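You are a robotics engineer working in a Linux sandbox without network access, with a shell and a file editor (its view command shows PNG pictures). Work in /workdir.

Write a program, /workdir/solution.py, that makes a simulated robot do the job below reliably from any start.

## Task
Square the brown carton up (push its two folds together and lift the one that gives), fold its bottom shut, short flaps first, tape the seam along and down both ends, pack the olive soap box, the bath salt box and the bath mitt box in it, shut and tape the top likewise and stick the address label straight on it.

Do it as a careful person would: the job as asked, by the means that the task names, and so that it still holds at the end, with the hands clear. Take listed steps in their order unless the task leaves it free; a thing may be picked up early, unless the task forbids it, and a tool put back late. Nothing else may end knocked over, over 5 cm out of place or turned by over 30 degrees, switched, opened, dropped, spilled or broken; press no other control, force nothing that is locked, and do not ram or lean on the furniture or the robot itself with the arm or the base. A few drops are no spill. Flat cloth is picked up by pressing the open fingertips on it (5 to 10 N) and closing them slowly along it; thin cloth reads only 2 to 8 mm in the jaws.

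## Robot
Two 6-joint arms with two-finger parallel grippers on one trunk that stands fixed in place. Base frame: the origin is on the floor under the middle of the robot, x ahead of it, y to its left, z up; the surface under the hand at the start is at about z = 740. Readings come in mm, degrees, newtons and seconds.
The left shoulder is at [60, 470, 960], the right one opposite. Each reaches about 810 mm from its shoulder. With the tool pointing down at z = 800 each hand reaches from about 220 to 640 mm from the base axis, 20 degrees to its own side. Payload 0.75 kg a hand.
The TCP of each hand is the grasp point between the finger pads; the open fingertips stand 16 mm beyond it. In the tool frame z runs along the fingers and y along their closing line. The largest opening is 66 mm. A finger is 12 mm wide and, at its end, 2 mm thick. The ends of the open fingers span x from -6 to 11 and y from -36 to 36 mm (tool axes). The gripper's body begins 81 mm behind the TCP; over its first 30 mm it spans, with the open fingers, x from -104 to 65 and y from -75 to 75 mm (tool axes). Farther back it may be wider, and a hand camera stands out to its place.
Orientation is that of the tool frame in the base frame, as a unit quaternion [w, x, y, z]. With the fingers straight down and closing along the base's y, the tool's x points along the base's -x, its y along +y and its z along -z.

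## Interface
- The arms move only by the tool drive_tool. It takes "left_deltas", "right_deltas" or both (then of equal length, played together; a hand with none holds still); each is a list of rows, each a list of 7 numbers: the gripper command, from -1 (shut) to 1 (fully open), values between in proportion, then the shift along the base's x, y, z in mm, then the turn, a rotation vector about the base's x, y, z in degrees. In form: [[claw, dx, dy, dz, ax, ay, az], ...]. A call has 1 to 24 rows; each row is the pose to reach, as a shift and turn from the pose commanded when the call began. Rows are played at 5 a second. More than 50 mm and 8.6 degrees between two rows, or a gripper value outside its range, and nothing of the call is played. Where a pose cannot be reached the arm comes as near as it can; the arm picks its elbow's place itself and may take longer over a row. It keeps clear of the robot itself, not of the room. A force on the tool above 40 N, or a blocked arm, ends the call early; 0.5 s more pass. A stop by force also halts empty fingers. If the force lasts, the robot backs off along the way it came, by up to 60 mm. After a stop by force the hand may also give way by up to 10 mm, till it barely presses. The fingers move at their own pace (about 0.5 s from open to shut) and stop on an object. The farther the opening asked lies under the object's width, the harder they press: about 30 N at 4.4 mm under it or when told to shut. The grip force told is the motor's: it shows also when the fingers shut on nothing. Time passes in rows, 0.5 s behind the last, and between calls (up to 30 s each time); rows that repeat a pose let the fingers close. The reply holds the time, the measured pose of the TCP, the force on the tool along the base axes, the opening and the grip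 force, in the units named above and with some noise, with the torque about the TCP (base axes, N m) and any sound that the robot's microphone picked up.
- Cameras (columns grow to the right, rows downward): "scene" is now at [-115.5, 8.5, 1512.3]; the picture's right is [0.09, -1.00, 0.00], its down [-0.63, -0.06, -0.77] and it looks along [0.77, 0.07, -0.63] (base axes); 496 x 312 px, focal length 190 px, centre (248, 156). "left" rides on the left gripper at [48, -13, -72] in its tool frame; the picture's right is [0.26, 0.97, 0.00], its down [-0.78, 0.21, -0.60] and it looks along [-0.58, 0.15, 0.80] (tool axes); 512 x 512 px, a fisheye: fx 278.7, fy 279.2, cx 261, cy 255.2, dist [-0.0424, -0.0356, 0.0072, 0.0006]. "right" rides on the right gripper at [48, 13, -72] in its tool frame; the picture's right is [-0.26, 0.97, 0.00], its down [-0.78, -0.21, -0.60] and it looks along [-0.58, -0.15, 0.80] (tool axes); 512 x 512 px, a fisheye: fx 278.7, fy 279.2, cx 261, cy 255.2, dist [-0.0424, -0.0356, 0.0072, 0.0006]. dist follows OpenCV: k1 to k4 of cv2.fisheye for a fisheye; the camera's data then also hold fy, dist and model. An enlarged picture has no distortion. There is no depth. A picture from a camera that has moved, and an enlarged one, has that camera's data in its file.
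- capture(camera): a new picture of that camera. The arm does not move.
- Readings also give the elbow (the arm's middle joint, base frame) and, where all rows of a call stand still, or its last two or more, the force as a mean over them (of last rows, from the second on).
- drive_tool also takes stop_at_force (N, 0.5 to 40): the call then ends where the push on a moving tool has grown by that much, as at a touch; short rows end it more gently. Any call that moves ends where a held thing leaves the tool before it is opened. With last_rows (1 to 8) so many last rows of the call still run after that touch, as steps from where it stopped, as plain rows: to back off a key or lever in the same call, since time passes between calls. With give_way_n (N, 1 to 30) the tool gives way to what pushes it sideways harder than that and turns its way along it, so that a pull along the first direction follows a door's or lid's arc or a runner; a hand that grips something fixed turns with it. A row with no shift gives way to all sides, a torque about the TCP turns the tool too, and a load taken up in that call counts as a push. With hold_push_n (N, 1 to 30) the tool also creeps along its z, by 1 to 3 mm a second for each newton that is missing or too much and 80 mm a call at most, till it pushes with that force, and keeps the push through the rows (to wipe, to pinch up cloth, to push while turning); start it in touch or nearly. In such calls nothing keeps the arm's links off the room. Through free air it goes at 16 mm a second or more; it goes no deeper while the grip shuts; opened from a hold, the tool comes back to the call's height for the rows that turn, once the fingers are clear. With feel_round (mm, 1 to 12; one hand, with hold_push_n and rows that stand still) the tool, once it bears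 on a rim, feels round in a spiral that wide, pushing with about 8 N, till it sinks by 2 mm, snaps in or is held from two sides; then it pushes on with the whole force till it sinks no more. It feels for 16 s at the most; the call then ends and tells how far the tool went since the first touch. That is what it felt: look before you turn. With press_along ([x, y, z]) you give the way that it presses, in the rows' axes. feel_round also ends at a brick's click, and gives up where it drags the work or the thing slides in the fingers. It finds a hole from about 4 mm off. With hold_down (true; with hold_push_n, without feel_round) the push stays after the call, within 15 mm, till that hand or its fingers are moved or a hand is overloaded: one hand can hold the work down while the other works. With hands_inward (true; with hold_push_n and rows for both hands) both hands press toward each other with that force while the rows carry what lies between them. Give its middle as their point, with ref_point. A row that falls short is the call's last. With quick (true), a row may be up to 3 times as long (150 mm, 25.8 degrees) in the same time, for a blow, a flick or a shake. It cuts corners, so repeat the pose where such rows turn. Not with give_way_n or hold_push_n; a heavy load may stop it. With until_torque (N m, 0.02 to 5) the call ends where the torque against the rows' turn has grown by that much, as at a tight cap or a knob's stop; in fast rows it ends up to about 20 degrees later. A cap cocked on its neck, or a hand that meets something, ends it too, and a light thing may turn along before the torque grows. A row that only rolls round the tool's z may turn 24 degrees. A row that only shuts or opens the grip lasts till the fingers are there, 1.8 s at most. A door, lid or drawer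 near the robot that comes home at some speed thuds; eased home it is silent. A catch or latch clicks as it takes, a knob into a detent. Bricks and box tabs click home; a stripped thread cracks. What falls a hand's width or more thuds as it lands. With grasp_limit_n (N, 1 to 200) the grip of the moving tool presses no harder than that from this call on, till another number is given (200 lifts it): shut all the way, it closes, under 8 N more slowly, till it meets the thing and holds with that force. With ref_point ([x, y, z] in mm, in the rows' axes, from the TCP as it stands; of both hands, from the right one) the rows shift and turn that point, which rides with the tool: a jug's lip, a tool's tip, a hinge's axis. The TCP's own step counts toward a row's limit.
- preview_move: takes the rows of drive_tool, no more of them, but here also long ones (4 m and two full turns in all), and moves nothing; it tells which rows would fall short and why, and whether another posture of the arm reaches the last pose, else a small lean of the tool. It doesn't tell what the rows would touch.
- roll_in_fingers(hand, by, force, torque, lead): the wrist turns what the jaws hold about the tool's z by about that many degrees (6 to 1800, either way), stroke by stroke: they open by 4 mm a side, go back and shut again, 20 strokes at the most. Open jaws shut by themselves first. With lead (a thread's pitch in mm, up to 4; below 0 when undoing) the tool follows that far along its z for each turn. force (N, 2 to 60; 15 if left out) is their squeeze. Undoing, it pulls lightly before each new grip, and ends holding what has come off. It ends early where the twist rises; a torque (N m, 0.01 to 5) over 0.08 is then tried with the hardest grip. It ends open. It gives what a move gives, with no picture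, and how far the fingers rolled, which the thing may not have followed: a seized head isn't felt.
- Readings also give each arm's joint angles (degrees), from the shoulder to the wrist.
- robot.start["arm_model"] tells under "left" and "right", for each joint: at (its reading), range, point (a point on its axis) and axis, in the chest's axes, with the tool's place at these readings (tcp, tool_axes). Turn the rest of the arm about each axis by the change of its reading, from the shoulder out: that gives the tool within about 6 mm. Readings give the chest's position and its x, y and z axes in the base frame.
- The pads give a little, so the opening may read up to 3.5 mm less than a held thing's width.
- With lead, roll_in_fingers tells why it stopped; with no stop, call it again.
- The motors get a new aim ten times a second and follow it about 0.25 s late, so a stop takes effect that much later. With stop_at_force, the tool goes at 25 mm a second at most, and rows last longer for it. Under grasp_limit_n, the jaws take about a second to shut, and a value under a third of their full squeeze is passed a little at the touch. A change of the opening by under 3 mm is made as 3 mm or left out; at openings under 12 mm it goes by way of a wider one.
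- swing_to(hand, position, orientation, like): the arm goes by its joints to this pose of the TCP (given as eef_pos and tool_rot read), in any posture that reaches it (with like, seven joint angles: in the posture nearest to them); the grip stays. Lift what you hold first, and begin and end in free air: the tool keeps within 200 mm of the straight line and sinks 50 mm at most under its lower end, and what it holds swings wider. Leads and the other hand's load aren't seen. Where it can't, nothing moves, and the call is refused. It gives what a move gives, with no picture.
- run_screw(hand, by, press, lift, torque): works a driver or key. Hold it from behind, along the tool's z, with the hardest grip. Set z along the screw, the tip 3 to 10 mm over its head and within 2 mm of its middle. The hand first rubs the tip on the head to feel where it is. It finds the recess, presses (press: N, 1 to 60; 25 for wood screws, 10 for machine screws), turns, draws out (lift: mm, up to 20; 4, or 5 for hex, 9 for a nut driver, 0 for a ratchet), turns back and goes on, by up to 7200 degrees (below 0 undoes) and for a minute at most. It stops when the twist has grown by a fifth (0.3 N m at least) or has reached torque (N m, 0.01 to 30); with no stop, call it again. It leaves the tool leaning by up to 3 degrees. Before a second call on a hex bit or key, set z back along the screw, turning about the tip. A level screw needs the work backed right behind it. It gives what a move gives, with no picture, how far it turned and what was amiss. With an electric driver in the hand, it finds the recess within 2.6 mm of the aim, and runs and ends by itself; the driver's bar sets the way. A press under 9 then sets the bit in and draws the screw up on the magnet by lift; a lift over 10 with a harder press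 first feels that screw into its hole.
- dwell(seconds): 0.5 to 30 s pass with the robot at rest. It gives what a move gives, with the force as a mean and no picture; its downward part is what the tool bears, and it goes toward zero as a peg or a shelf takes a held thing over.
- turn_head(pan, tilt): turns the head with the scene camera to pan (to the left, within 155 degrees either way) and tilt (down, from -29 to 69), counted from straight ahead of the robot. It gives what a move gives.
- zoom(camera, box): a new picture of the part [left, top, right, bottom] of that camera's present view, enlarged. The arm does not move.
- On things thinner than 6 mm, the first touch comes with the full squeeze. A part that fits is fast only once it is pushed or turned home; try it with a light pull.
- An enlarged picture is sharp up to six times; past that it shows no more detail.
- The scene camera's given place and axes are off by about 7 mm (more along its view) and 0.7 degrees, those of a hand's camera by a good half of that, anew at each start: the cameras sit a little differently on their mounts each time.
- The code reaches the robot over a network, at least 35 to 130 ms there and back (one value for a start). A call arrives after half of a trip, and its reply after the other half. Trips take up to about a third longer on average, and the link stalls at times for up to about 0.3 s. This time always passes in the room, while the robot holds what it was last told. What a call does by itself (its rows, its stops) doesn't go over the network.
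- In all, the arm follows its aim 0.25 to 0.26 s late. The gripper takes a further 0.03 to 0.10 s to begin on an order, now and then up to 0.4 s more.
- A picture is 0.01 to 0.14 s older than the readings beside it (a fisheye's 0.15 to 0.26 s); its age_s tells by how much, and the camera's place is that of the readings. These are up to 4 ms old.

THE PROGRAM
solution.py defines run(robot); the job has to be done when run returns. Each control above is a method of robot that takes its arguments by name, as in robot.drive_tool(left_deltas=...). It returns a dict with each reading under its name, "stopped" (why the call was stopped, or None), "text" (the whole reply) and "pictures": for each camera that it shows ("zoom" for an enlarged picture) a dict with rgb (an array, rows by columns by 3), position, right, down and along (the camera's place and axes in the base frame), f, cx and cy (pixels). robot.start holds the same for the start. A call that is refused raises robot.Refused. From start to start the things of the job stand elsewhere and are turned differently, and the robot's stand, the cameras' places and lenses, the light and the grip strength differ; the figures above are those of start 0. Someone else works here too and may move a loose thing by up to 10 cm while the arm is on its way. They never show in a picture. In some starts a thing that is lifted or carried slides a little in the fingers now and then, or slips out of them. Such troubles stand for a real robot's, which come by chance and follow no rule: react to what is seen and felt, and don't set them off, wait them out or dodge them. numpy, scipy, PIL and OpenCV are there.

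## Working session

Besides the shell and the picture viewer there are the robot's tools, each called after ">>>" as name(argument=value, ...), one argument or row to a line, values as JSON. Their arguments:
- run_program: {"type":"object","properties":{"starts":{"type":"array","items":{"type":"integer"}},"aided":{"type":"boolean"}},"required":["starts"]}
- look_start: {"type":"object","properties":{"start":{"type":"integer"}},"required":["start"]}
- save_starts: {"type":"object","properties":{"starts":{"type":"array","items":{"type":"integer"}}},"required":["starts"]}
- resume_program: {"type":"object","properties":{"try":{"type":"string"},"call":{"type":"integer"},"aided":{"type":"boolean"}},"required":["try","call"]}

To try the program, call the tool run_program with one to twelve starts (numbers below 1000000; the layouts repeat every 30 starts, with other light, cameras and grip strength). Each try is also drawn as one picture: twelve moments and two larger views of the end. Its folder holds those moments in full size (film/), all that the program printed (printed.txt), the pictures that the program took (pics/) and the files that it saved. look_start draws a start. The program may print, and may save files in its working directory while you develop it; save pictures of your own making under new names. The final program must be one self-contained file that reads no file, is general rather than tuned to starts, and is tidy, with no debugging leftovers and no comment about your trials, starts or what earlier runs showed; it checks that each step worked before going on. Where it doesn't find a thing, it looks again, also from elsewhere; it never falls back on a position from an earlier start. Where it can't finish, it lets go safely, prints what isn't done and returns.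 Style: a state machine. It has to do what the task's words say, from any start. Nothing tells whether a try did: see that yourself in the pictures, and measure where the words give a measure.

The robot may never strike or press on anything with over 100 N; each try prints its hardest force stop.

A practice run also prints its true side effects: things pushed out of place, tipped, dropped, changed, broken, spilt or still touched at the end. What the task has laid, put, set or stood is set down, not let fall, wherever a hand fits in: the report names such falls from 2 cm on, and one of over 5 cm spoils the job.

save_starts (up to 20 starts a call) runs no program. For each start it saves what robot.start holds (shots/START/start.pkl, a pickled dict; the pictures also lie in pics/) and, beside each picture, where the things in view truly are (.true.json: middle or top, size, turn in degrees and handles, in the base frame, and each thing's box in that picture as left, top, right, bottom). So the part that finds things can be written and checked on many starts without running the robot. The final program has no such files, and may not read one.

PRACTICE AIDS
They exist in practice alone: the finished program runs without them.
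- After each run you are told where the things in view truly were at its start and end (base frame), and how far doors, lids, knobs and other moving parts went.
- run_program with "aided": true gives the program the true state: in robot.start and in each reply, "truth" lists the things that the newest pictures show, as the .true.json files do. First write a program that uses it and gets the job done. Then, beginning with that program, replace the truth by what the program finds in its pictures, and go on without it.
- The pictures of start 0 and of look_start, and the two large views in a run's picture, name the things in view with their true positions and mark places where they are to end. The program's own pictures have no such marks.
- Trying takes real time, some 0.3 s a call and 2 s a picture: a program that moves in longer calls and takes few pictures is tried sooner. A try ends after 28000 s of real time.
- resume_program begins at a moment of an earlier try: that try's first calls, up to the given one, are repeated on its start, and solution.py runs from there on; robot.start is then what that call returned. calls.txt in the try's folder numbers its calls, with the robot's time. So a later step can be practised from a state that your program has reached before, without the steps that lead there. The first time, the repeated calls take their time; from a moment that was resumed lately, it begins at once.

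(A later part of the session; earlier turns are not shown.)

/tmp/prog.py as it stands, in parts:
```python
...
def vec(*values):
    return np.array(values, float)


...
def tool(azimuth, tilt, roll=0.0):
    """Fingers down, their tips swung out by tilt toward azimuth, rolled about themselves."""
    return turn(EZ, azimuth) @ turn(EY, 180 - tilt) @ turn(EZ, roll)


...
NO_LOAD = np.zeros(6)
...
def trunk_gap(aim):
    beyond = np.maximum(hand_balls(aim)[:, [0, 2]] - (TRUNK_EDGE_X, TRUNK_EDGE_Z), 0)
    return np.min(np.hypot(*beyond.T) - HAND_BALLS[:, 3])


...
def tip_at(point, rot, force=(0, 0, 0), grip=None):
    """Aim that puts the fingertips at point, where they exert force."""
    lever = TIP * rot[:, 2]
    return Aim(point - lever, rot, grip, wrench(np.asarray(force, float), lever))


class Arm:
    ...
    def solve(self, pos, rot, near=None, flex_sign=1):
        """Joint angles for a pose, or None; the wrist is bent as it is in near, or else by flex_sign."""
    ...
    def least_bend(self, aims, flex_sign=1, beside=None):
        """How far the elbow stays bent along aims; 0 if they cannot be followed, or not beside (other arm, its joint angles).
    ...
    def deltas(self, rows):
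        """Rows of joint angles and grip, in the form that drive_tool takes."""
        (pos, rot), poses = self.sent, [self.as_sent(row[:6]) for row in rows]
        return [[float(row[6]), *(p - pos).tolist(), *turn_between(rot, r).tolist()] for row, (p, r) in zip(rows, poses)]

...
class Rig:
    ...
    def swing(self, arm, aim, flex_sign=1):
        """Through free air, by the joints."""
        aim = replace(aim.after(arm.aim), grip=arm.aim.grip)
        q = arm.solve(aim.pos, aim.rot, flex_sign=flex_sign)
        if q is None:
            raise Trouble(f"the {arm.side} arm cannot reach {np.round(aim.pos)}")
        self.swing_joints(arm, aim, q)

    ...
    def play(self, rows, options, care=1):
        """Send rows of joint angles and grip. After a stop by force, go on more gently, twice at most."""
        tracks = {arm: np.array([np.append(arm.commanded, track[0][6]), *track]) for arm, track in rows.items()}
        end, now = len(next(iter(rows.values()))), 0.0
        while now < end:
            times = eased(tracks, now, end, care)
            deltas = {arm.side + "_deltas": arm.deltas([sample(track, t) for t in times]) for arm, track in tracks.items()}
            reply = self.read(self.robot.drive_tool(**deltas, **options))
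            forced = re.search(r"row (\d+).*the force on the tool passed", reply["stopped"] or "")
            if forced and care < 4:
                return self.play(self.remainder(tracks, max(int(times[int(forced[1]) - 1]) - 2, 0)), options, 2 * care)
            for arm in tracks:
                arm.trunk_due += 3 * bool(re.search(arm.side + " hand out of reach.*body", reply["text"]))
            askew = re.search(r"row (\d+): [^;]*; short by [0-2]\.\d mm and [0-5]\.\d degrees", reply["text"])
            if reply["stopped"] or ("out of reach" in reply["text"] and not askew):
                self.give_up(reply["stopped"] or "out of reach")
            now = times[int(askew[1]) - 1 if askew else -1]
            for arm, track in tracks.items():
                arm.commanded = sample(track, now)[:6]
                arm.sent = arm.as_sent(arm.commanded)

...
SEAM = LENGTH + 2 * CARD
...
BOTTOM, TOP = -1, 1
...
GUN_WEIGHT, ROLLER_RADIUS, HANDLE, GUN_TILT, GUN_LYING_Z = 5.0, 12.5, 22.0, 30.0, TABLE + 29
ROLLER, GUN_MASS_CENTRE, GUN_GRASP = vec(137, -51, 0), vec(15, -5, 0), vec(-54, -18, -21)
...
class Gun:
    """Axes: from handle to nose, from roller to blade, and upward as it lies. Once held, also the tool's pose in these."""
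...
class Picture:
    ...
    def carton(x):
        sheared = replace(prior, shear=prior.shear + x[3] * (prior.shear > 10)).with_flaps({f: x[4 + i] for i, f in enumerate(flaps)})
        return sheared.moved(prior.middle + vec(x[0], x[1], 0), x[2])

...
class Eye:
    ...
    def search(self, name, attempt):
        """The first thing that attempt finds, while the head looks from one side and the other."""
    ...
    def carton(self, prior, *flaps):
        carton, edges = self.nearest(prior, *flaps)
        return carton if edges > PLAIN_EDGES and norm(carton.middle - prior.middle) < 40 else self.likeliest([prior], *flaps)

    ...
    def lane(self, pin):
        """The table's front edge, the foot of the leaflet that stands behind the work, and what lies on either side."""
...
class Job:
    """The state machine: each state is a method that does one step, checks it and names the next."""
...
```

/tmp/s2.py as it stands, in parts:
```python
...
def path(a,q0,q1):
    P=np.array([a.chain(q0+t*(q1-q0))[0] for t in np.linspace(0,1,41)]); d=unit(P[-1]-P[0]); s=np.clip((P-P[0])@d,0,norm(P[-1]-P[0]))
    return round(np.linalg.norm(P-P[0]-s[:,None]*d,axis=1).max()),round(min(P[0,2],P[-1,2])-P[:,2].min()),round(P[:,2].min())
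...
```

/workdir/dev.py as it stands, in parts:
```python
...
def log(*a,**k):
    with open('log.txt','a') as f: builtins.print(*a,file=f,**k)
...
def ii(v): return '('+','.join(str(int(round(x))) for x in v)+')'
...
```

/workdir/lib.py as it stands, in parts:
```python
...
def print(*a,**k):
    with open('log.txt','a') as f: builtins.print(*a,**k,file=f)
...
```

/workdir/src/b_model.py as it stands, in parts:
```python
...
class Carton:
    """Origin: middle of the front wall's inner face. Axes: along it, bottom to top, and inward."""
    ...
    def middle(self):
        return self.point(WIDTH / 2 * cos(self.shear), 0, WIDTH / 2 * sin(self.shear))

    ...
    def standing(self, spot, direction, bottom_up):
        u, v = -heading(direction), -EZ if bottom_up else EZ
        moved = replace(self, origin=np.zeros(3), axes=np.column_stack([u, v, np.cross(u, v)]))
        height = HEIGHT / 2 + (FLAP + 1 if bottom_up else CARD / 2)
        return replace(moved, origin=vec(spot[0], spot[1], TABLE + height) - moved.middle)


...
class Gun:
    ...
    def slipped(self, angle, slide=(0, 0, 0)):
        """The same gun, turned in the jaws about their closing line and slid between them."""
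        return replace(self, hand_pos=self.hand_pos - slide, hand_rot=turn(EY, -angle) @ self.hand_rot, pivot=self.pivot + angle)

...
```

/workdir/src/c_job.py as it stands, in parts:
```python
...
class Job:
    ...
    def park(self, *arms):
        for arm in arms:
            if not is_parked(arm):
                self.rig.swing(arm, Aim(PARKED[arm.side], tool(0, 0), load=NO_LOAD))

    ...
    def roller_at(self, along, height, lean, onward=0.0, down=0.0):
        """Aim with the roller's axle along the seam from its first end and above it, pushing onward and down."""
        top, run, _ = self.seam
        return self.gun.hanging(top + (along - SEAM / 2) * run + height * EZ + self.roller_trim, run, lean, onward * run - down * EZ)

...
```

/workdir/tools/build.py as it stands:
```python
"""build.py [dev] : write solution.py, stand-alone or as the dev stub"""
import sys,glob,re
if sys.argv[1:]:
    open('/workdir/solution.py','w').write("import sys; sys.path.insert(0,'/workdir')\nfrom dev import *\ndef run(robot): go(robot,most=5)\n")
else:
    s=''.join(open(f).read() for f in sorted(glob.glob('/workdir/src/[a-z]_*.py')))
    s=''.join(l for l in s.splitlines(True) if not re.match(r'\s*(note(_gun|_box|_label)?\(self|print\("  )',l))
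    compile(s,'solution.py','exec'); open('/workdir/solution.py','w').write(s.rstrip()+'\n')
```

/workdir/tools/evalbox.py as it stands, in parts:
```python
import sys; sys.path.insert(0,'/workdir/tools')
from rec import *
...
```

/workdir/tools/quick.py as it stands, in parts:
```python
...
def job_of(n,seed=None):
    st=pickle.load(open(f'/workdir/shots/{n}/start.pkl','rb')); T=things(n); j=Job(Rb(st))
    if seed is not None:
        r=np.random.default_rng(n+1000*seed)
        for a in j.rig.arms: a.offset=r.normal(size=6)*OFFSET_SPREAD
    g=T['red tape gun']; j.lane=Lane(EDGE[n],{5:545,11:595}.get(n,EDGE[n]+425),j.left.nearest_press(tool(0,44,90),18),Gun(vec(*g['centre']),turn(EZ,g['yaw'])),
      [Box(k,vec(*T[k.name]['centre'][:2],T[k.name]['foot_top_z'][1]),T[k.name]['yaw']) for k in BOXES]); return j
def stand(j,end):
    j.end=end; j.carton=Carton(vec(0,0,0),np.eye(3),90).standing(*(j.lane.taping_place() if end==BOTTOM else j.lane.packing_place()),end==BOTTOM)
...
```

```bash
cd /workdir; grep -n "def note_gun" -A28 dev.py; grep -n "def gun_truth" -A25 dev.py; grep -n "def is_taped" -A22 src/c_eye.py; grep -n "def held_gun" -A45 src/c_eye.py
```

```text
103:def note_gun(job):
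104-    g,a,e=job.gun,job.right,job.eye; G=a.rot@g.hand_rot.T; o=a.pos-G@g.hand_pos
105-    e.zoom(o+G@vec(60,-20,0),250); t=cur(e.robot,'red tape gun'); e.keep('held gun',state=job.state,origin=o,axes=G,gun=replace(g),pos=a.pos,rot=a.rot,carton=job.carton)
106-    top,run,across=job.seam; d=o+G@ROLLER-top+103.5*run
107-    log(f"  roller[{e.robot.n}] u,w,z",ii([d@run,d@across,d[2]]),f'lean {np.degrees(np.arcsin(-G[:,0]@run)):.0f} rips {job.rig.rips}',t and f"true-believed in gun axes{ii(G.T@(vec(*t['centre'])-o))} tilt {t.get('tilt')} w{a.width:.1f}")
108-def note_box(job,box):
109-    e=job.eye; e.zoom(job.carton.middle+40*EZ,200); t=cur(e.robot,box.name); top,run,across=job.seam; e.keep('packed',box=box,carton=job.carton)
110-    if t: d=vec(*t['centre'])-job.carton.middle; log(f'  box[{e.robot.n}] slot,w',ii([-d@run,d@across]),t['foot_top_z'],'yaw',round(wrap(t['yaw']-bearing(across),180)),'tilt',t['tilt'])
111-def note_label(job):
112-    a,e=job.right,job.eye; e.zoom(a.tip+30*a.rot[:,2] if a.pos[1]>-600 or a.pos[2]<1000 else job.carton.middle+50*EZ,180); t=cur(e.robot,'address label'); e.keep('held label',state=job.state,pos=a.pos,rot=a.rot,carton=job.carton)
113-    p=job.label_place()
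114-    if t: log(f'  label[{e.robot.n}]',ii(t['centre']),'yaw',t['yaw'],'tilt',t['tilt'],t['foot_top_z'],'tip',ii(a.tip),'w',a.width,'place',ii(p.middle),round(bearing(p.along)-90))
115-M.note,M.note_gun,M.note_box,M.note_label=note,note_gun,note_box,note_label
116-EDGE={0:242,1:320,2:262,3:248,4:244,5:220,6:230,7:250,8:320,9:236,10:256,11:238,12:228,13:250,14:210,15:220,16:250,17:294,18:252,19:260,20:264,21:240,22:220,23:254,24:292,25:302,26:308,27:294,28:246,29:224}
117-def things(n): return {t['name']:t for t in json.load(open(f'/workdir/shots/{n}/all.json'))}
118-def layout(gun): return min(range(30),key=lambda n:norm(vec(*things(n)['red tape gun']['centre'])-gun))
119-def go(robot,resume=None,until=None,loud=(),first=None,eye=Watch,most=3):
120-    """resume=(run prefix,call); stops before state until"""
121-    if resume:
122-        Tap.live=robot; job=pickle.load(open(f'/workdir/runs/{resume[0]}/state{resume[1]}.pkl','rb')); tap=job.rig.robot
123-        if first: job.state=first
124-    else:
125-        saves={}; tap=Tap(robot); job=Job(tap); job.eye=eye(job.rig); tap.rig=job.rig
126-    while True:
127-        pickle.dump(job,open(f'state{tap.n}.pkl','wb')); log(f'== {job.state} @{tap.n}')
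128-        if job.state is None or job.state==until or (job.state=='recover' and sum(n for k,n in job.tries.items() if k[0]=='recover')>=most): break
129-        tap.loud=job.state in loud or loud=='all'
130-        try: job.step()
131-        except Exception as e:
150:def gun_truth(job,tag):
151-    g,a,e=job.gun,job.right,job.eye; o,G=g.pose(a.pos,a.rot); e.zoom(o+G@vec(60,-20,0),250); t=cur(e.robot,'red tape gun')
152-    e.keep('held gun',state=tag,origin=o,axes=G,gun=replace(g),pos=a.pos,rot=a.rot,carton=job.carton,width=a.width)
153-    log(f"  {tag}[{e.robot.n}] t-b{ii(G.T@(vec(*t['centre'])-o))} tilt {t['tilt']} vs {np.degrees(np.arccos(G[2,2])):.0f} foot {t['foot_top_z'][0]} w{a.width:.1f} F{e.robot.last.get('right_finger_force')}")
389:    def is_taped(self, top, run, across):
390-        """Whether the seam, and the wall under its last end, are warmer in colour than the card on either side."""
391-        seam = top + np.arange(-90, 91, 15)[:, None] * run
392-        wall = top + SEAM / 2 * run - vec(12, 22, 32)[:, None] * EZ
393-        picture = self.look(top, 260)
394-        points = np.vstack([seam, wall])[:, None] + vec(-12, 12, -48, -40, 40, 48)[:, None] * across
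395-        warmth = picture.values(cv2.GaussianBlur(picture.warmth, (0, 0), 1), points)
396-        contrast = warmth[:, :2].min(axis=1) - np.median(warmth[:, 2:], axis=1)
397-        print("  tape", np.round(100 * contrast).astype(int).tolist())
398-        return contrast[:len(seam)].min() > 0.2 and contrast[len(seam):].min() > 0.04
399-
400-    def shows_inside(self, carton, kind):
401-        picture = self.look(carton.middle, 300)
402-        inside = np.array([carton.point(u * LENGTH / 2, v * HEIGHT / 2, w * WIDTH) for u in (-1, 1) for v in (0, 1) for w in (0, 1)])
403-        return picture.total(picture.colours[kind.colour], [inside]) > 300 * picture.camera.scale(carton.middle) ** 2
404-
405-    def still_shows(self, label):
406-        picture = self.look(label.middle, 180)
407-        print("  white", picture.share(picture.colours["white"], [label.corners]))
408-        return picture.share(picture.colours["white"], [label.corners]) > 0.3
409-
410-    def held_gun(self, gun, arm):
411-        """The gun as it now sits in the jaws: by its handle and roll, and more finely by the tape on its roller."""
410:    def held_gun(self, gun, arm):
411-        """The gun as it now sits in the jaws: by its handle and roll, and more finely by the tape on its roller."""
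412-        origin, axes = gun.pose(arm.pos, arm.rot)
413-        picture = self.look(origin + axes @ vec(60, -20, 0), 250)
414-        red, tape = picture.evidence("red", "dark"), 2 * ramp(picture.warmth, 0.8, 1.1) - 1
415-        roll = np.maximum(red, picture.evidence("amber", "dark")) / 10
416-
417-        def covered(image, held, *shapes):
418-            origin, axes = held.pose(arm.pos, arm.rot)
419-            return picture.total(image, [origin + shape @ axes.T for shape in shapes]) / picture.camera.scale(origin) ** 2
420-
421-        def body_score(x):
422-            held = gun.slipped(x[0], (x[1], 0, x[2]))
423-            return covered(red, held, HANDLE_SHAPE, NECK_SHAPE) + covered(roll, held, ROLL_SHAPE)
424-
425-        fits = [climb(body_score, start, (4, 6, 6), 4) for start in ((0, 0, 0), (14, 0, 0), (0, 12, 0), (-5, 0, -18))]
426-        angle, along, across = max(fits, key=lambda fit: fit[0])[1] - OUTLINE_BIAS
427-        slide = vec(along * (abs(along) > 9 and arm.width < HANDLE + 0.4), 0, across * (abs(across) > 10))
428-        rough = angle - math.degrees((across - slide[2]) / (ROLLER - gun.hand_pos)[0])
429-
430-        def roller_score(x):
431-            return covered(tape, gun.slipped(x[0], slide), ROLLER_FRONT + x[1] * EY)
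432-
433-        start = max(itertools.product(rough + np.arange(-5, 6), range(-18, 13, 3)), key=roller_score)
434-        area, (fine, _) = climb(roller_score, start, (0.6, 2), 2)
435-        print("  pivot", rough, round(fine, 1), round(area), slide)
436-        return gun.slipped(fine if area > 180 else rough - 1.2, slide)
437-
438-    def is_raised(self, carton, flap):
439-        """Whether a flap of the flat carton casts a shadow on the one below it."""
440-        picture = self.look(carton.middle, 300)
441-        hinge, along, out, _ = carton.with_flaps({flap: 0.0}).flap_frame(flap)
442-        points = hinge + np.linspace(-0.35, 0.35, 15)[:, None] * along + np.arange(-60, 58, 3)[:, None, None] * out
443-        light = picture.values(picture.light, points).mean(axis=1)
444-        print("  shadow", round(float(np.median(light) - light.min()), 2))
445-        return np.median(light) - light.min() > 0.5
446-
447-    def find(self, name, colour, place, half_width, fit, least_share):
448-        """A thing that shows as a patch of colour in a region: where that lies, then the thing's shape fitted to it."""
449-        def attempt():
450-            spot = self.overview().blob(colour, place, place[0, 2])
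451-            if spot is not None:
452-                thing, share = fit(self.look(spot, half_width), spot)
453-                return thing if share > least_share else None
454-
455-        return self.search(name, attempt)
```

```bash
cd /workdir && awk '/^== take_gun/{p=1} p' runs/093_start221746/log.txt | cut -c1-200 | head -50
```

```text
== take_gun @226
  tape gun[228] (445,-329) -12 None
  tape gun[232] (445,-328) -12 err(4,-2) -1
  roller[238] u,w,z (-54,-29,31) lean 4 rips 0 true-believed in gun axes(-1,-2,-17) tilt 107 w21.7
  pivot 15.455036352264768 15.8 278 [-0.  0.  0.]
!! take gun: the tape gun has slipped in the jaws
== recover @239
== review_taping @249
  wide[251] mid(351,-3,859) u-28 uz=0 vz=-90 th=88 B(50,90,50,90) T(0,0,0,0)  err(2,-3,0) yaw0 tilt90
== take_gun @251
  tape gun[253] (447,-326) -13 None
  tape gun[257] (448,-328) -10 err(5,-5) 2
  roller[263] u,w,z (-53,-28,28) lean 5 rips 0 true-believed in gun axes(0,-1,-18) tilt 108 w21.7
  pivot 15.952441564481886 16.0 272 [-0.  0.  0.]
!! take gun: the tape gun has slipped in the jaws
== recover @264
== review_taping @274
  wide[276] mid(350,-2,859) u-28 uz=0 vz=-90 th=87 B(50,90,50,90) T(0,0,0,0)  err(0,-1,0) yaw0 tilt90
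== take_gun @276
  tape gun[278] (448,-326) -13 None
  tape gun[282] (448,-328) -10 err(5,-5) 2
  roller[288] u,w,z (-56,-29,31) lean 5 rips 0 true-believed in gun axes(-1,-2,-17) tilt 107 w21.7
  pivot 14.736887193375669 15.7 270 [-0.  0.  0.]
!! take gun: the tape gun has slipped in the jaws
== recover @289
== review_taping @299
  wide[301] mid(350,-2,859) u-28 uz=0 vz=-90 th=87 B(50,90,50,90) T(0,0,0,0)  err(0,-1,0) yaw0 tilt90
== take_gun @301
  tape gun[303] (447,-327) -13 None
  tape gun[309] (447,-329) -10 err(4,-5) 2
  roller[315] u,w,z (-56,-28,25) lean 4 rips 0 true-believed in gun axes(0,-2,-16) tilt 105 w21.8
  pivot 13.450408893922136 14.1 274 [-0.  0.  0.]
!! take gun: the tape gun has slipped in the jaws
== recover @316
== review_taping @326
  wide[328] mid(351,-3,859) u-29 uz=0 vz=-90 th=87 B(50,90,50,90) T(0,0,0,0)  err(0,-2,0) yaw0 tilt90
== take_gun @328
  tape gun[330] (450,-326) -15 None
  tape gun[334] (450,-327) -12 err(4,-4) 2
  roller[340] u,w,z (-56,-28,28) lean 5 rips 0 true-believed in gun axes(-2,-2,-17) tilt 107 w21.7
  pivot 14.956080445063108 15.3 266 [-0.  0.  0.]
!! take gun: the tape gun has slipped in the jaws
== recover @341
== review_taping @351
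== give_up @351
!! Not done: tape the bottom, pack the olive soap box, pack the bath salt box, pack the bath mitt box, fold the top shut, tape the top, stick the label on
== None @352
```

```bash
cd /workdir && awk '/^== take_gun/{p=1} /^== turn_over/{p=0} p' runs/093_start202029/log.txt | grep -vE "tape gun\[|wide\[|carton\[|glimpse|^== (cut|return|review|hold)" | sed 's/true-believed in gun axes/tb/' | cut -c1-150 | head -120
```

```text
== take_gun @235
  roller[247] u,w,z (-56,-28,29) lean 5 rips 0 tb(-3,-1,-7) tilt 95 w21.9
  pivot 3.972386211014577 4.6 282 [-0.  0. -0.]
  conf[251] mid(346,-55,859) u-29 uz=0 vz=-90 th=88 B(54,90,51,90) T(0,0,0,0)  ERR(0,0,0) yaw0 th-1 
  glim[253] mid(346,-56,859) u-30 uz=0 vz=-90 th=89 B(90,90,90,90) T(0,0,0,0)  ERR(1,1,0) yaw-0 th-1 
== tape_first_end @253
[257] drive R p(452,-108,1082) e[-14.3  19.7  -2.4] F(6,0,-10) w24.3 heard: rip
[258] drive R p(451,-107,1104) e[-15.2  20.1  -1.5] F(6,0,-11) w24.3 heard: rip
  roller[260] u,w,z (24,-4,22) lean -4 rips 2 tb(2,-2,-4) tilt 94 w21.9
  pivot 2.755227577970846 1.8 279 [0. 0. 0.]
  miss [6.1 2.2 2.9]
  miss [ 0.8 -1.  -2.8]
[264] drive R p(454,-112,1120) e[-6.8  8.7  0. ] F(-1,-2,6) w22.4 heard: rip
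  roller[265] u,w,z (27,-1,14) lean -5 rips 3 tb(1,-5,1) tilt 90 w22.4
  pivot -0.7447724220291541 -1.0 317 [0. 0. 0.]
  landed -7.265322064229321 3
  sunk -1.372101186986356
[267] drive R p(415,-92,1117) e[-4.1  4.8  2.7] F(6,3,6) w22.4 heard: rip, rip
  roller[268] u,w,z (83,-2,14) lean -8 rips 5 tb(2,-5,1) tilt 90 w22.4
== tape_seam @268
[274] drive R p(353,-56,1117) e[-4.2  5.4  2.8] F(8,4,7) w22.7 heard: rip, rip, rip
  roller[278] u,w,z (179,-4,12) lean -9 rips 8 tb(4,-7,1) tilt 89 w23.0
[279] drive L p(374,-3,914) e[-6.3  1.1 -5.8] F(2,1,4) w65.9 heard: rip
  roller[281] u,w,z (188,0,16) lean -9 rips 9 tb(3,-6,1) tilt 90 w22.4
  pivot -0.5276137889854229 0.1 257 [ 0.  0. -0.]
  glim[283] mid(348,-56,859) u-30 uz=0 vz=-90 th=88 B(90,90,90,90) T(0,0,0,0)  ERR(2,-1,0) yaw-0 th-1 
== tape_last_end @283
[289] drive R p(63,100,1004) e[-14.    7.7   8.6] F(0,3,-10) w25.9 heard: snap
  roller[296] u,w,z (244,-2,-19) lean 68 rips 9 tb(4,-22,12) tilt 96 w25.9
  roller[300] u,w,z (-58,-36,24) lean 5 rips 9 tb(7,-3,-6) tilt 98 w21.6
  pivot 5.103751678839653 6.4 276 [9.2 0.  0. ]
  look[313] mid(351,-57,859) u-29 uz=0 vz=-90 th=89 B(90,90,90,90) T(0,0,0,0)  err(1,1,0) yaw0 tilt90
== check_tape @313
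  tape [63, 64, 64, 66, 65, 67, 65, 66, 63, 62, 59, 62, 61, 0, 2, 2]
== take_gun @316
  roller[328] u,w,z (-55,-27,30) lean 5 rips 9 tb(-3,-1,-7) tilt 95 w21.9
  pivot 3.7560503808436048 5.1 293 [-0.  0.  0.]
  conf[332] mid(349,-56,859) u-28 uz=0 vz=-90 th=89 B(90,90,90,90) T(0,0,0,0)  ERR(0,0,0) yaw0 th-1 
  glim[334] mid(346,-61,859) u-28 uz=0 vz=-90 th=89 B(90,90,90,90) T(0,0,0,0)  ERR(0,0,0) yaw0 th-1 
== tape_first_end @334
[338] drive R p(453,-112,1084) e[-14.7  18.3  -1.8] F(7,-1,-10) w24.3 heard: rip
[340] drive R p(453,-117,1130) e[-1.3  6.3 -1.4] F(11,7,-1) w21.9 heard: rip
  roller[341] u,w,z (26,-5,22) lean -4 rips 11 tb(2,-2,-4) tilt 94 w21.9
  pivot 3.2560503808436048 -0.4 286 [0. 0. 0.]
  miss [4.3 2.2 3.7]
  miss [ 0.7  2.  -3.1]
[345] drive R p(452,-112,1122) e[-6.8  8.5  0.4] F(2,1,9) w22.4 heard: rip
  roller[346] u,w,z (32,-2,15) lean -4 rips 12 tb(2,-5,-2) tilt 91 w22.4
  pivot 1.9719748095781975 1.3 312 [ 0.  0. -0.]
  landed -7.855641553886784 12
  sunk -2.4412255569452554
[348] drive R p(416,-98,1117) e[-3.4  2.7  0.5] F(9,3,7) w22.7 heard: rip, rip
  roller[349] u,w,z (81,-5,12) lean -8 rips 14 tb(2,-6,1) tilt 89 w22.7
== tape_seam @349
[354] drive R p(353,-64,1118) e[-3.   2.7  2.2] F(7,5,7) w22.7 heard: rip, rip, rip
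  roller[358] u,w,z (177,-5,12) lean -8 rips 17 tb(3,-8,3) tilt 89 w23.0
[359] drive L p(373,-7,914) e[-7.4  2.2 -5.5] F(0,0,4) w65.9 heard: rip
  roller[361] u,w,z (188,-1,17) lean -9 rips 18 tb(3,-5,0) tilt 90 w22.1
  pivot -0.5280251904218025 -0.5 277 [ 0.  0. -0.]
  glim[363] mid(350,-57,859) u-28 uz=0 vz=-90 th=90 B(90,90,90,90) T(0,0,0,0)  ERR(1,0,0) yaw0 th-0 
== tape_last_end @363
[372] drive R p(63,96,1004) e[-12.3   8.    7.8] F(0,2,-10) w26.2 heard: snap
  roller[376] u,w,z (241,-1,-16) lean 69 rips 18 tb(3,-23,13) tilt 96 w25.9
  roller[380] u,w,z (-58,-37,24) lean 5 rips 18 tb(7,-2,-7) tilt 97 w21.6
  pivot 4.608277094639828 5.9 287 [9.2 0.  0. ]
  look[393] mid(351,-58,859) u-28 uz=0 vz=-90 th=89 B(90,90,90,90) T(0,0,0,0)  err(0,1,0) yaw-0 tilt90
== check_tape @393
  tape [62, 64, 64, 66, 64, 65, 65, 64, 65, 63, 64, 62, 61, -2, -1, 0]
== take_gun @396
  roller[411] u,w,z (-55,-24,31) lean 5 rips 18 tb(-3,-1,-6) tilt 95 w21.9
  pivot 3.2553696947583086 4.3 290 [-0.  0.  0.]
  conf[417] mid(350,-58,859) u-28 uz=0 vz=-90 th=89 B(90,90,90,90) T(0,0,0,0)  ERR(0,0,0) yaw-0 th-1 
  glim[419] mid(350,-64,859) u-28 uz=0 vz=-90 th=91 B(90,90,90,90) T(0,0,0,0)  ERR(3,1,0) yaw-0 th1 {(0, 1): -7}
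== tape_first_end @419
[426] drive R p(451,-107,1085) e[-20.2  26.5   0.4] F(7,0,-10) w25.7 heard: rip
[427] drive R p(450,-106,1106) e[-21.5  27.3   0.1] F(7,0,-11) w25.9 heard: rip
[428] drive R p(452,-116,1131) e[-2.2  8.   0.3] F(6,4,-5) w21.9 heard: rip
  roller[429] u,w,z (33,-1,24) lean -4 rips 21 tb(7,-2,-4) tilt 95 w21.9
  pivot 2.8214787790332347 -0.2 275 [0. 0. 0.]
  miss [ 5.3 -0.3  1.4]
  miss [ 0.9 -0.8 -3.6]
  roller[434] u,w,z (34,0,17) lean -5 rips 21 tb(7,-9,-5) tilt 96 w23.0
  pivot 5.321478779033235 4.0 307 [0. 0. 0.]
  miss [ 0.9  0.5 -4.4]
  miss [-0.8 -1.1  0.4]
[438] drive R p(452,-119,1118) e[-5.7  8.8  4.1] F(3,0,11) w24.0 heard: rip
  roller[439] u,w,z (36,1,13) lean -5 rips 22 tb(7,-11,-4) tilt 96 w24.0
  pivot 4.538424236895772 -2.0 -63 [0. 0. 0.]
  landed -7.354930541921719 22
  sunk -0.5851309404166614
  roller[442] u,w,z (86,-2,14) lean -9 rips 22 tb(9,-10,-4) tilt 98 w23.5
== tape_seam @442
[447] drive R p(353,-73,1118) e[-4.4  4.6  5.1] F(7,4,8) w23.5 heard: snap
  roller[449] u,w,z (165,-3,16) lean -9 rips 22 tb(10,-10,-6) tilt 99 w23.5
  roller[452] u,w,z (192,0,17) lean -9 rips 22 tb(11,-7,-6) tilt 100 w22.7
  pivot 6.604533321170698 6.2 290 [0. 0. 0.]
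  glim[454] mid(351,-59,859) u-28 uz=0 vz=-90 th=90 B(90,90,90,90) T(0,0,0,0)  ERR(1,0,0) yaw-0 th0 
== tape_last_end @454
[458] drive R p(91,72,1002) e[4.  7.2 5.9] F(-5,9,-7) w25.1 heard: rip
  roller[461] u,w,z (211,-1,-43) lean 69 rips 23 tb(10,-19,12) tilt 99 w25.1
[463] drive R p(225,-6,1166) e[-2.4  4.8 -0.1] F(2,2,-8) w22.1 heard: snap
  roller[465] u,w,z (-56,-35,26) lean 4 rips 23 tb(11,-2,0) tilt 99 w21.9
  pivot -0.04630305241691346 2.0 275 [13.  0.  0.]
  look[478] mid(351,-59,859) u-28 uz=0 vz=-90 th=90 B(90,90,90,90) T(0,0,0,0)  err(1,0,0) yaw-0 tilt90
== check_tape @478
  tape [62, 65, 66, 63, 63, 64, 65, 66, 63, 62, 63, 59, 62, -1, 2, 1]
== take_gun @481
  roller[496] u,w,z (-57,-31,27) lean 5 rips 23 tb(-4,-1,-7) tilt 94 w21.9
  pivot 4.471982614848322 5.5 287 [-0.  0. -0.]
  conf[500] mid(350,-58,859) u-28 uz=0 vz=-90 th=89 B(90,90,90,90) T(0,0,0,0)  ERR(0,1,0) yaw-1 th-1 
  glim[502] mid(351,-65,859) u-28 uz=0 vz=-90 th=88 B(90,90,90,90) T(0,0,0,0)  ERR(3,-1,0) yaw-0 th-2 
== tape_first_end @502
[509] drive R p(453,-111,1083) e[-18.3  24.3  -2.4] F(6,0,-11) w25.1 heard: rip
[510] drive R p(453,-110,1104) e[-18.6  25.3  -1.9] F(6,1,-10) w25.1 heard: rip
  roller[512] u,w,z (27,-5,23) lean -3 rips 25 tb(5,-1,-5) tilt 96 w21.9
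  pivot 3.8241390812134277 0.8 279 [0. 0. 0.]
  miss [2.  5.3 2.5]
  miss [ 1.9  2.2 -0.2]
  roller[517] u,w,z (32,0,15) lean -4 rips 25 tb(6,-8,-4) tilt 96 w23.2
  pivot 4.824139081213428 4.5 286 [0. 0. 0.]
```

```bash
cd /workdir && for d in runs/093_start*; do echo "-- $d"; awk '/^== tape_last_end/{p=1; print prev2 " |" prev} /^== return_gun/{p=0} /^  roller/{r=$0} /^  pivot/{prev2=r; prev=$3} p&&/^\[/{printf "   %s%s %s\n",$1,$0~/snap/?"SNAP":"",$0~/rip/?"rip":""} p&&/^  roller/&&!/lean [0-9] /{print} /^  tape \[/{print "     => ",$(NF-2),$(NF-1),$NF}' $d/log.txt | sed 's/true-believed in gun axes/tb/; s/u,w,z//; s/rips [0-9]*//; s/roller//' | tr -d '\n' | sed 's/\(=>[^]]*\]\)/\1\n/g' | tr -s ' '; done
```

```text
-- runs/093_start191805
 [282] (187,4,19) lean -8 tb(-1,0,4) tilt 90 w21.7 |-3.3 [285]SNAP [288] rip [289] rip [291] (207,9,-34) lean 70 tb(2,-9,4) tilt 97 w23.2 [293]SNAP => 0, 16, 31]
 [364] (184,-1,17) lean -9 tb(1,-1,0) tilt 91 w21.7 |-0.8 [370] rip [373] (202,-2,-42) lean 70 tb(4,-15,4) tilt 94 w24.4 [375]SNAP => 35, 32, 31]
 [608] (186,-3,17) lean -8 tb(-1,1,0) tilt 90 w21.7 |-0.6 [614] rip [617] (197,1,-27) lean 70 tb(0,-14,8) tilt 91 w25.1 [619]SNAP => 13, 11, 9]
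-- runs/093_start202029
 [281] (188,0,16) lean -9 tb(3,-6,1) tilt 90 w22.4 |0.1 [289]SNAP [296] (244,-2,-19) lean 68 tb(4,-22,12) tilt 96 w25.9 => 0, 2, 2]
 [361] (188,-1,17) lean -9 tb(3,-5,0) tilt 90 w22.1 |-0.5 [372]SNAP [376] (241,-1,-16) lean 69 tb(3,-23,13) tilt 96 w25.9 => -2, -1, 0]
 [452] (192,0,17) lean -9 tb(11,-7,-6) tilt 100 w22.7 |6.2 [458] rip [461] (211,-1,-43) lean 69 tb(10,-19,12) tilt 99 w25.1 [463]SNAP => -1, 2, 1]
 [543] (187,3,23) lean -7 tb(5,-3,-4) tilt 98 w21.9 |4.4 [549] rip [552] (207,2,-38) lean 70 tb(5,-18,11) tilt 100 w25.4 [554]SNAP => -1, -3, -1]
 [784] (186,1,20) lean -8 tb(4,-3,0) tilt 91 w21.9 |0.0 [790] rip [793] (197,9,-18) lean 69 tb(4,-22,14) tilt 94 w26.2 [795]SNAP => 26, 22, 20]
-- runs/093_start221746
-- runs/093_start35
 [343] (187,0,17) lean -8 tb(0,-4,-1) tilt 90 w21.8 |0.1 [349] rip [350] rip [352] (208,0,-39) lean 70 tb(-3,-12,2) tilt 92 w23.1 [354]SNAP => 36, 30, 32]
 [597] (186,1,18) lean -8 tb(0,-1,0) tilt 90 w21.8 |-0.4 [603] rip [604] rip [605]SNAP rip [606] (205,5,-35) lean 68 tb(-3,-11,4) tilt 93 w23.8 [607]SNAP => 13, 11, 10]
-- runs/093_start456407
 [280] (186,0,20) lean -8 tb(-2,-1,-1) tilt 91 w21.7 |-0.7 [286] rip [287] rip [289] (210,0,-40) lean 70 tb(-2,-5,0) tilt 91 w22.4 [290]SNAP => 64, 61, 61]
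 [532] (187,-1,15) lean -8 tb(-2,-1,-2) tilt 90 w21.7 |-0.9 [538] rip [539] rip [540]SNAP rip [541] (207,0,-43) lean 67 tb(-2,-7,2) tilt 91 w23.0 [542]SNAP => 47, 45, 43]
-- runs/093_start595219
 [309] (189,2,18) lean -8 tb(0,-7,5) tilt 91 w21.8 |-0.8 [315] rip [318] (205,2,-37) lean 71 tb(-2,-14,8) tilt 94 w24.1 [319]SNAP => 55, 55, 52]
 [557] (187,2,19) lean -8 tb(0,-5,5) tilt 90 w21.6 |-0.6 [563] rip [566] (200,6,-29) lean 68 tb(-5,-15,14) tilt 93 w24.9 [568]SNAP => 28, 25, 24]
-- runs/093_start761149
 [286] (189,2,20) lean -8 tb(-1,-6,5) tilt 90 w21.6 |-0.5 [292] rip [293] rip [295] (206,4,-35) lean 70 tb(-5,-12,10) tilt 93 w23.6 [297]SNAP => 54, 52, 52]
 [531] (188,5,18) lean -8 tb(-2,-6,5) tilt 90 w21.6 |-1.5 [537] rip [538]SNAP rip [539] rip [540] (204,8,-30) lean 68 tb(-2,-14,9) tilt 96 w24.0 [541]SNAP => 31, 26, 25]
-- runs/093_start767178
 [291] (187,-2,18) lean -8 tb(1,-8,6) tilt 90 w21.7 |-0.3 [297] rip [298] rip [300] (208,0,-40) lean 70 tb(-8,-10,11) tilt 92 w23.5 [302]SNAP => 57, 58, 58]
 [544] (187,2,18) lean -8 tb(-1,-8,6) tilt 90 w21.7 |-1.0 [550] rip [551]SNAP rip [552] rip [553] (205,3,-34) lean 68 tb(-6,-12,10) tilt 92 w23.7 [554]SNAP => 34, 31, 29]
-- runs/093_start809200
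 [297] (188,2,21) lean -7 tb(2,-5,4) tilt 91 w21.8 |-1.1 [303] rip [306] (197,4,-31) lean 72 tb(-2,-20,13) tilt 94 w26.1 [308]SNAP => 57, 56, 54]
 [546] (185,2,19) lean -7 tb(2,-3,4) tilt 91 w21.8 |-0.3 [552]SNAP rip [555] (195,5,-20) lean 70 tb(-1,-19,13) tilt 93 w26.1 [557]SNAP => -1, 6, 29]
 [622] (186,0,21) lean -8 tb(2,-3,-2) tilt 94 w21.8 |4.7 [628]SNAP rip [631] (195,4,-22) lean 69 tb(0,-20,12) tilt 94 w26.1 [633]SNAP => 0, 12, 28]
 [698] (185,0,19) lean -8 tb(2,-4,-1) tilt 93 w21.8 |4.7 [704]SNAP rip [705] rip [707] (197,4,-24) lean 69 tb(0,-18,11) tilt 94 w26.1 [708]SNAP => 0, 12, 28]
 [775] (186,1,18) lean -8 tb(2,-4,-2) tilt 95 w21.8 |5.3 [781]SNAP rip [784] (198,6,-22) lean 70 tb(0,-21,11) tilt 95 w26.1 [785]SNAP => 1, 10, 28]
-- runs/093_start892814
 [278] (189,0,21) lean -8 tb(2,-4,5) tilt 92 w21.8 |-0.3 [284] rip [285] rip [287] (207,0,-42) lean 70 tb(-2,-7,10) tilt 92 w23.4 [289]SNAP => 35, 30, 29]
 [529] (188,1,20) lean -8 tb(2,-7,8) tilt 90 w21.8 |-1.5 [535] rip [536]SNAP rip [537] rip [538] (202,3,-33) lean 68 tb(0,-11,11) tilt 95 w23.8 [539]SNAP => 15, 13, 9]
```

```bash
cd /workdir && cat > /tmp/lean.py <<'E'
import sys; sys.path.insert(0,'/workdir/tools')
import tempfile,os; os.chdir(tempfile.mkdtemp())
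from quick import *
for n in (0,1,8,9,10,14,17,19,21,24,26):
  out=[]
  for end in (BOTTOM,TOP):
    j=job_of(n,1); stand(j,end); g=j.gun=replace(j.lane.gun); gr=tip_at(g.origin+g.axes@GUN_GRASP,g.axes@tool(0,GUN_TILT,180))
    g.hand_pos,g.hand_rot=g.axes.T@(gr.pos-g.origin),g.axes.T@gr.rot
    for piv in (0,8):
        j.gun=g.slipped(piv); at=j.roller_at; wall=SEAM+ROLLER_RADIUS+6; r=j.right
        out.append(' '.join(f"{r.least_bend([at(wall+6,d,l),at(wall,d,l,-7)]):.0f}" for d in (-14,) for l in (67,74,81,88,95))+' / '+' '.join(f"{r.least_bend([at(wall,-48,l,-7)]):.0f}" for l in (60,67,74,81,88)))
  print(n,np.round(j.carton.middle[:2]),' | '.join(out))
E
python3 /tmp/lean.py; sed -n '/^== tape_seam/,/^== cut_tape/p' runs/093_start191805/log.txt | head -16 | cut -c1-150; sed -n '284,290p' runs/093_start191805/calls.txt | cut -c1-200
```

```text
0 [360.  31.] 55 52 48 45 0 / 63 59 55 51 0 | 48 44 40 35 0 / 58 53 48 43 0 | 58 53 0 0 0 / 66 0 0 0 0 | 52 46 0 0 0 / 61 0 0 0 0
1 [406.   2.] 77 75 73 71 0 / 82 80 77 74 0 | 73 70 68 66 0 / 79 76 73 70 0 | 69 65 0 0 0 / 75 0 0 0 0 | 64 59 0 0 0 / 71 0 0 0 0
8 [406.  -2.] 89 87 86 84 0 / 94 92 89 87 0 | 85 83 81 80 0 / 90 88 85 83 0 | 70 66 0 0 0 / 76 0 0 0 0 | 65 61 0 0 0 / 72 0 0 0 0
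9 [360.  18.] 83 80 78 76 0 / 88 85 83 80 0 | 78 76 73 71 0 / 84 81 78 75 0 | 62 56 0 0 0 / 69 0 0 0 0 | 56 50 0 0 0 / 64 0 0 0 0
10 [360.  29.] 56 52 49 46 0 / 64 60 56 51 0 | 49 45 40 36 0 / 58 54 49 43 0 | 59 53 0 0 0 / 66 0 0 0 0 | 53 46 0 0 0 / 61 0 0 0 0
14 [360.  25.] 65 62 59 57 0 / 72 69 65 61 0 | 60 56 53 50 0 / 67 63 59 55 0 | 60 55 0 0 0 / 67 0 0 0 0 | 54 48 0 0 0 / 62 0 0 0 0
17 [380.  15.] 71 68 66 64 0 / 77 74 71 67 0 | 66 63 60 58 0 / 73 69 66 62 0 | 64 59 0 0 0 / 71 0 0 0 0 | 59 53 0 0 0 / 66 0 0 0 0
19 [360.  25.] 65 62 59 57 0 / 72 69 65 61 0 | 60 56 53 50 0 / 67 63 59 55 0 | 60 55 0 0 0 / 67 0 0 0 0 | 54 48 0 0 0 / 62 0 0 0 0
21 [360.  43.] 52 48 44 41 0 / 60 56 52 47 0 | 44 40 34 0 0 / 54 49 44 38 0 | 55 49 0 0 0 / 63 0 0 0 0 | 49 41 0 0 0 / 58 0 0 0 0
24 [378.  51.] 52 48 45 41 0 / 60 56 51 47 0 | 44 40 35 0 0 / 54 49 44 38 0 | 55 49 0 0 0 / 62 0 0 0 0 | 48 42 0 0 0 / 57 0 0 0 0
26 [394.   8.] 74 72 70 68 0 / 80 77 74 71 0 | 70 67 65 62 0 / 76 73 70 66 0 | 67 62 0 0 0 / 73 0 0 0 0 | 62 57 0 0 0 / 69 0 0 0 0
== tape_seam @268
[273] drive R p(370,-15,1122) e[4.7 0.2 1.5] F(8,7,7) w21.7 heard: rip
  roller[279] u,w,z (184,0,14) lean -7 rips 6 true-believed in gun axes(-1,0,4) tilt 90 w21.7
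  roller[282] u,w,z (187,4,19) lean -8 rips 6 true-believed in gun axes(-1,0,4) tilt 90 w21.7
  pivot -4.311673529513317 -3.3 277 [0. 0. 0.]
  glimpse 654
  glim[284] mid(360,-8,859) u-26 uz=0 vz=-90 th=88 B(90,90,90,90) T(0,0,0,0)  ERR(-1,0,0) yaw1 th-1 
== tape_last_end @284
[285] drive R p(139,99,1085) e[ 61.7 -24.2  71.5] F(2,-11,-6) w21.7 heard: snap
[288] drive R p(106,124,1001) e[13.4  8.8  4.1] F(-8,13,-7) w23.2 heard: rip
[289] drive R p(107,124,988) e[13.7  9.   9.5] F(-6,3,-1) w23.2 heard: rip
  roller[291] u,w,z (207,9,-34) lean 70 rips 8 true-believed in gun axes(2,-9,4) tilt 97 w23.2
== cut_tape @291
== tape_seam @350
[351] drive L p(326,24,925) e[12.5  6.8  0.4] F(-2,4,-3) w65.7 heard: rip
[355] drive R p(372,-17,1120) e[2.5 2.6 3.1] F(7,5,6) w21.7 heard: rip, rip
284 476.4 s zoom
285 481.9 s drive_tool
286 484.5 s drive_tool
287 486.1 s drive_tool
288 488.2 s drive_tool
289 490.0 s drive_tool
290 491.9 s drive_tool
```

```bash
cd /workdir && sed -n '/^== take_gun/,/^== tape_seam/p' runs/093_start191805/log.txt | head -28 | sed 's/true-believed in gun axes/tb/' | cut -c1-130; cat > solution.py <<'E'
import sys; sys.path.insert(0,'/workdir')
from dev import *
def run(robot):
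    j=Job(robot); rig=j.rig; r=j.right; j.park(j.left,j.right); j.end=TOP
    g=j.gun=Gun(vec(430,-240,769),np.eye(3)); gr=tip_at(g.origin+g.axes@GUN_GRASP,g.axes@tool(0,GUN_TILT,180))
    g.hand_pos,g.hand_rot=g.axes.T@(gr.pos-g.origin),g.axes.T@gr.rot
    wall=SEAM+ROLLER_RADIUS+6
    for spot in ((360,25),(406,2)):
        j.carton=Carton(vec(0,0,0),np.eye(3),90).standing(vec(*spot,740),152,False)
        a=j.roller_at(wall,60,60); rig.swing(r,replace(a,load=NO_LOAD))
        for lean in (60,67,74,81,88):
            aims=[j.roller_at(wall,d,lean) for d in range(30,-100,-6)]
            qs=[r.solve(a.pos,a.rot,r.planned) for a in aims]
            rows=[np.append(q,-1) for q in qs if q is not None]
            t=robot.preview_move(right_deltas=r.deltas(rows))['text']
            m=re.search(r'row (\d+)',t); k=int(m[1])-1 if m else None
            log(spot,lean,k is not None and (30-6*k,ii(aims[k].pos),round(trunk_gap(aims[k]))),t[:260].replace('\n',' | '))
E
```

```text
== take_gun @235
  tape gun[237] (434,-282) -8 None
  tape gun[242] (434,-283) -7 err(2,-2) 3
  roller[248] u,w,z (-60,-31,24) lean 5 rips 0 tb(-1,3,-13) tilt 101 w21.6
  pivot 9.974501729984334 10.6 286 [-0.  0.  0.]
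== hold_flaps @249
  conf[252] mid(360,-6,859) u-26 uz=0 vz=-90 th=88 B(54,90,48,90) T(0,0,0,0)  ERR(-2,0,0) yaw0 th-1 
  glimpse 577
  glim[254] mid(360,-9,859) u-26 uz=0 vz=-90 th=90 B(90,90,90,90) T(0,0,0,0)  ERR(-1,-1,0) yaw1 th0 
== tape_first_end @254
[257] drive R p(474,-63,1085) e[-7.5 14.8 -2.6] F(7,3,-10) w23.0 heard: rip
[258] drive R p(474,-63,1108) e[-7.1 15.6 -0.1] F(6,-1,-9) w23.0 heard: rip
  roller[260] u,w,z (19,-6,22) lean -3 rips 2 tb(0,5,-3) tilt 96 w21.7
  pivot 2.760676989481984 2.1 313 [-0.  0.  0.]
  miss [1.9 6.9 0.4]
  miss [-0.2  0.7  0.8]
[264] drive R p(478,-68,1128) e[5.4 0.7 7.2] F(3,0,11) w21.6 heard: rip
  roller[265] u,w,z (21,2,17) lean -3 rips 3 tb(0,2,0) tilt 94 w21.6
  pivot 0.9745017299843335 -1.0 316 [-0.  0.  0.]
  landed -0.9205069106774605 3
  sunk -4.28634330544412
[267] drive R p(435,-46,1122) e[5.2 0.8 2.5] F(9,4,7) w21.7 heard: rip, rip
  roller[268] u,w,z (82,-1,15) lean -7 rips 5 tb(0,1,2) tilt 91 w21.7
== tape_seam @268
== take_gun @311
  tape gun[313] (439,-287) -9 None
  tape gun[321] (440,-288) -6 err(2,-2) 2
  roller[327] u,w,z (-56,-27,32) lean 5 rips 8 tb(-2,1,-3) tilt 93 w21.7
```

>>> run_program(
  starts=[3],
)

```text
start 3: the program ran to its end; ended at 10 s after 14 calls; force stops 0; side effects: none; picture: runs/094_start3/film.png
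truly, at the start (base frame, mm): olive soap box middle [395.0, 375.0, 776.0], turned -132.0 degrees; brown carton inside top [439.0, 23.0, 813.0], turned -89.0 degrees; bath salt box middle [426.0, 293.0, 781.0], turned -132.0 degrees; bath mitt box middle [507.0, 267.0, 779.0], turned -132.0 degrees; address label middle [475.0, -552.0, 815.0], turned -69.0 degrees; brown carton back bottom flap middle [400.0, -118.0, 751.0], turned to 0.0 degrees (shut 90.0, open 0.0); brown carton back wall middle [484.0, -116.0, 751.0], turned to 178.0 degrees (shut 90.0, open 0.0); brown carton front bottom flap middle [397.0, 22.0, 742.0], turned to 0.0 degrees (shut 90.0, open 0.0); brown carton left bottom flap middle [400.0, 52.0, 748.0], turned to 0.0 degrees (shut 90.0, open 0.0); brown carton left wall middle [480.0, 54.0, 748.0], turned to 2.0 degrees (shut 90.0, open 0.0); brown carton back top flap middle [568.0, -114.0, 751.0], turned to 0.0 degrees (shut 90.0, open 0.0); red tape gun middle [432.0, -338.0, 769.0], turned -8.0 degrees; gift board middle [439.0, 308.0, 744.0], turned -132.0 degrees; brown carton front top flap middle [565.0, 26.0, 742.0], turned to 0.0 degrees (shut 90.0, open 0.0); brown carton left top flap middle [560.0, 56.0, 748.0], turned to 0.0 degrees (shut 90.0, open 0.0)
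truly, at the end (base frame, mm): olive soap box middle [395.0, 375.0, 776.0], turned -132.0 degrees; brown carton inside top [439.0, 23.0, 813.0], turned -89.0 degrees; bath salt box middle [426.0, 293.0, 781.0], turned -132.0 degrees; bath mitt box middle [507.0, 267.0, 779.0], turned -132.0 degrees; address label middle [475.0, -552.0, 815.0], turned -69.0 degrees; brown carton left bottom flap middle [400.0, 52.0, 748.0], turned to 0.0 degrees (shut 90.0, open 0.0); brown carton front bottom flap middle [397.0, 22.0, 742.0], turned to 0.0 degrees (shut 90.0, open 0.0); brown carton left wall middle [480.0, 54.0, 748.0], turned to 2.0 degrees (shut 90.0, open 0.0); gift board middle [439.0, 308.0, 744.0], turned -132.0 degrees; brown carton back bottom flap middle [400.0, -118.0, 751.0], turned to 0.0 degrees (shut 90.0, open 0.0)
truly, parts that move: brown carton back bottom flap turns from 90 (shut) to 0 (open) degrees: 0 at the start, 0 to 0 on the way, 0 at the end; brown carton back wall turns from 90 (shut) to 0 (open) degrees: 178 at the start, 178 to 178 on the way, 178 at the end; brown carton front bottom flap turns from 90 (shut) to 0 (open) degrees: 0 at the start, 0 to 0 on the way, 0 at the end; brown carton left bottom flap turns from 90 (shut) to 0 (open) degrees: 0 at the start, 0 to 0 on the way, 0 at the end; brown carton left wall turns from 90 (shut) to 0 (open) degrees: 2 at the start, 2 to 2 on the way, 2 at the end; brown carton back top flap turns from 90 (shut) to 0 (open) degrees: 0 at the start, 0 to 0 on the way, 0 at the end; brown carton front top flap turns from 90 (shut) to 0 (open) degrees: 0 at the start, 0 to 0 on the way, 0 at the end; brown carton left top flap turns from 90 (shut) to 0 (open) degrees: 0 at the start, 0 to 0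 on the way, 0 at the end
```

```bash
cd /workdir && python3 tools/build.py >/dev/null; cut -c1-330 runs/094_start3/log.txt
```

```text
(360, 25) 60 (-84, '(118,162,884)', -12) right hand would fall short: row 20, 21, 22 (row 20: the arm would meet the robot's body; short by 4.0 mm and 0.0 degrees; no clear posture reaches the last pose from here)
(360, 25) 67 (-60, '(105,169,888)', -14) right hand would fall short: row 16, 17, 18, 19, 20, 21, 22 (row 16: the arm would meet the robot's body; short by 6.0 mm and 0.0 degrees; no clear posture reaches the last pose from here)
(360, 25) 74 (-30, '(95,174,896)', -12) right hand would fall short: row 11, 12, 13, 14, 15, 16, 17, 18, 19, 20, 21, 22 (row 11: the arm would meet the robot's body; short by 4.0 mm and 0.0 degrees; no clear posture reaches the last pose from here)
(360, 25) 81 (-6, '(87,178,897)', -16) right hand would fall short: row 7, 8, 9, 10, 11, 12, 13, 14, 15 (row 7: the arm would meet the robot's body; short by 9.0 mm and 0.0 degrees; no clear posture reaches the last pose from here)
(360, 25) 88 (24, '(81,181,903)', -15) right hand would fall short: row 2, 3, 4, 5, 6, 7 (row 2: the arm would meet the robot's body; short by 8.0 mm and 0.0 degrees; no clear posture reaches the last pose from here)
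(406, 2) 60 (-84, '(164,139,884)', -12) right hand would fall short: row 20, 21, 22 (row 20: the arm would meet the robot's body; short by 3.0 mm and 0.0 degrees; no clear posture reaches the last pose from here)
(406, 2) 67 (-60, '(151,146,888)', -14) right hand would fall short: row 16, 17, 18, 19, 20, 21, 22 (row 16: the arm would meet the robot's body; short by 6.0 mm and 0.0 degrees; no clear posture reaches the last pose from here)
(406, 2) 74 (-30, '(141,151,896)', -12) right hand would fall short: row 11, 12, 13, 14, 15, 16, 17, 18, 19, 20, 21, 22 (row 11: the arm would meet the robot's body; short by 4.0 mm and 0.0 degrees; no clear posture reaches the last pose from here)
(406, 2) 81 (-6, '(133,155,897)', -16) right hand would fall short: row 7, 8, 9, 10, 11, 12, 13, 14, 15, 16, 17, 18, 19, 20, 21, 22 (row 7: the arm would meet the robot's body; short by 9.0 mm and 0.0 degrees; no clear posture reaches the last pose from here)
(406, 2) 88 (24, '(127,158,903)', -15) right hand would fall short: row 2, 3, 4, 5, 6, 7, 8, 9, 10, 11, 12, 13, 14, 15 (row 2: the arm would meet the robot's body; short by 9.0 mm and 0.0 degrees; no clear posture reaches the last pose from here)
```

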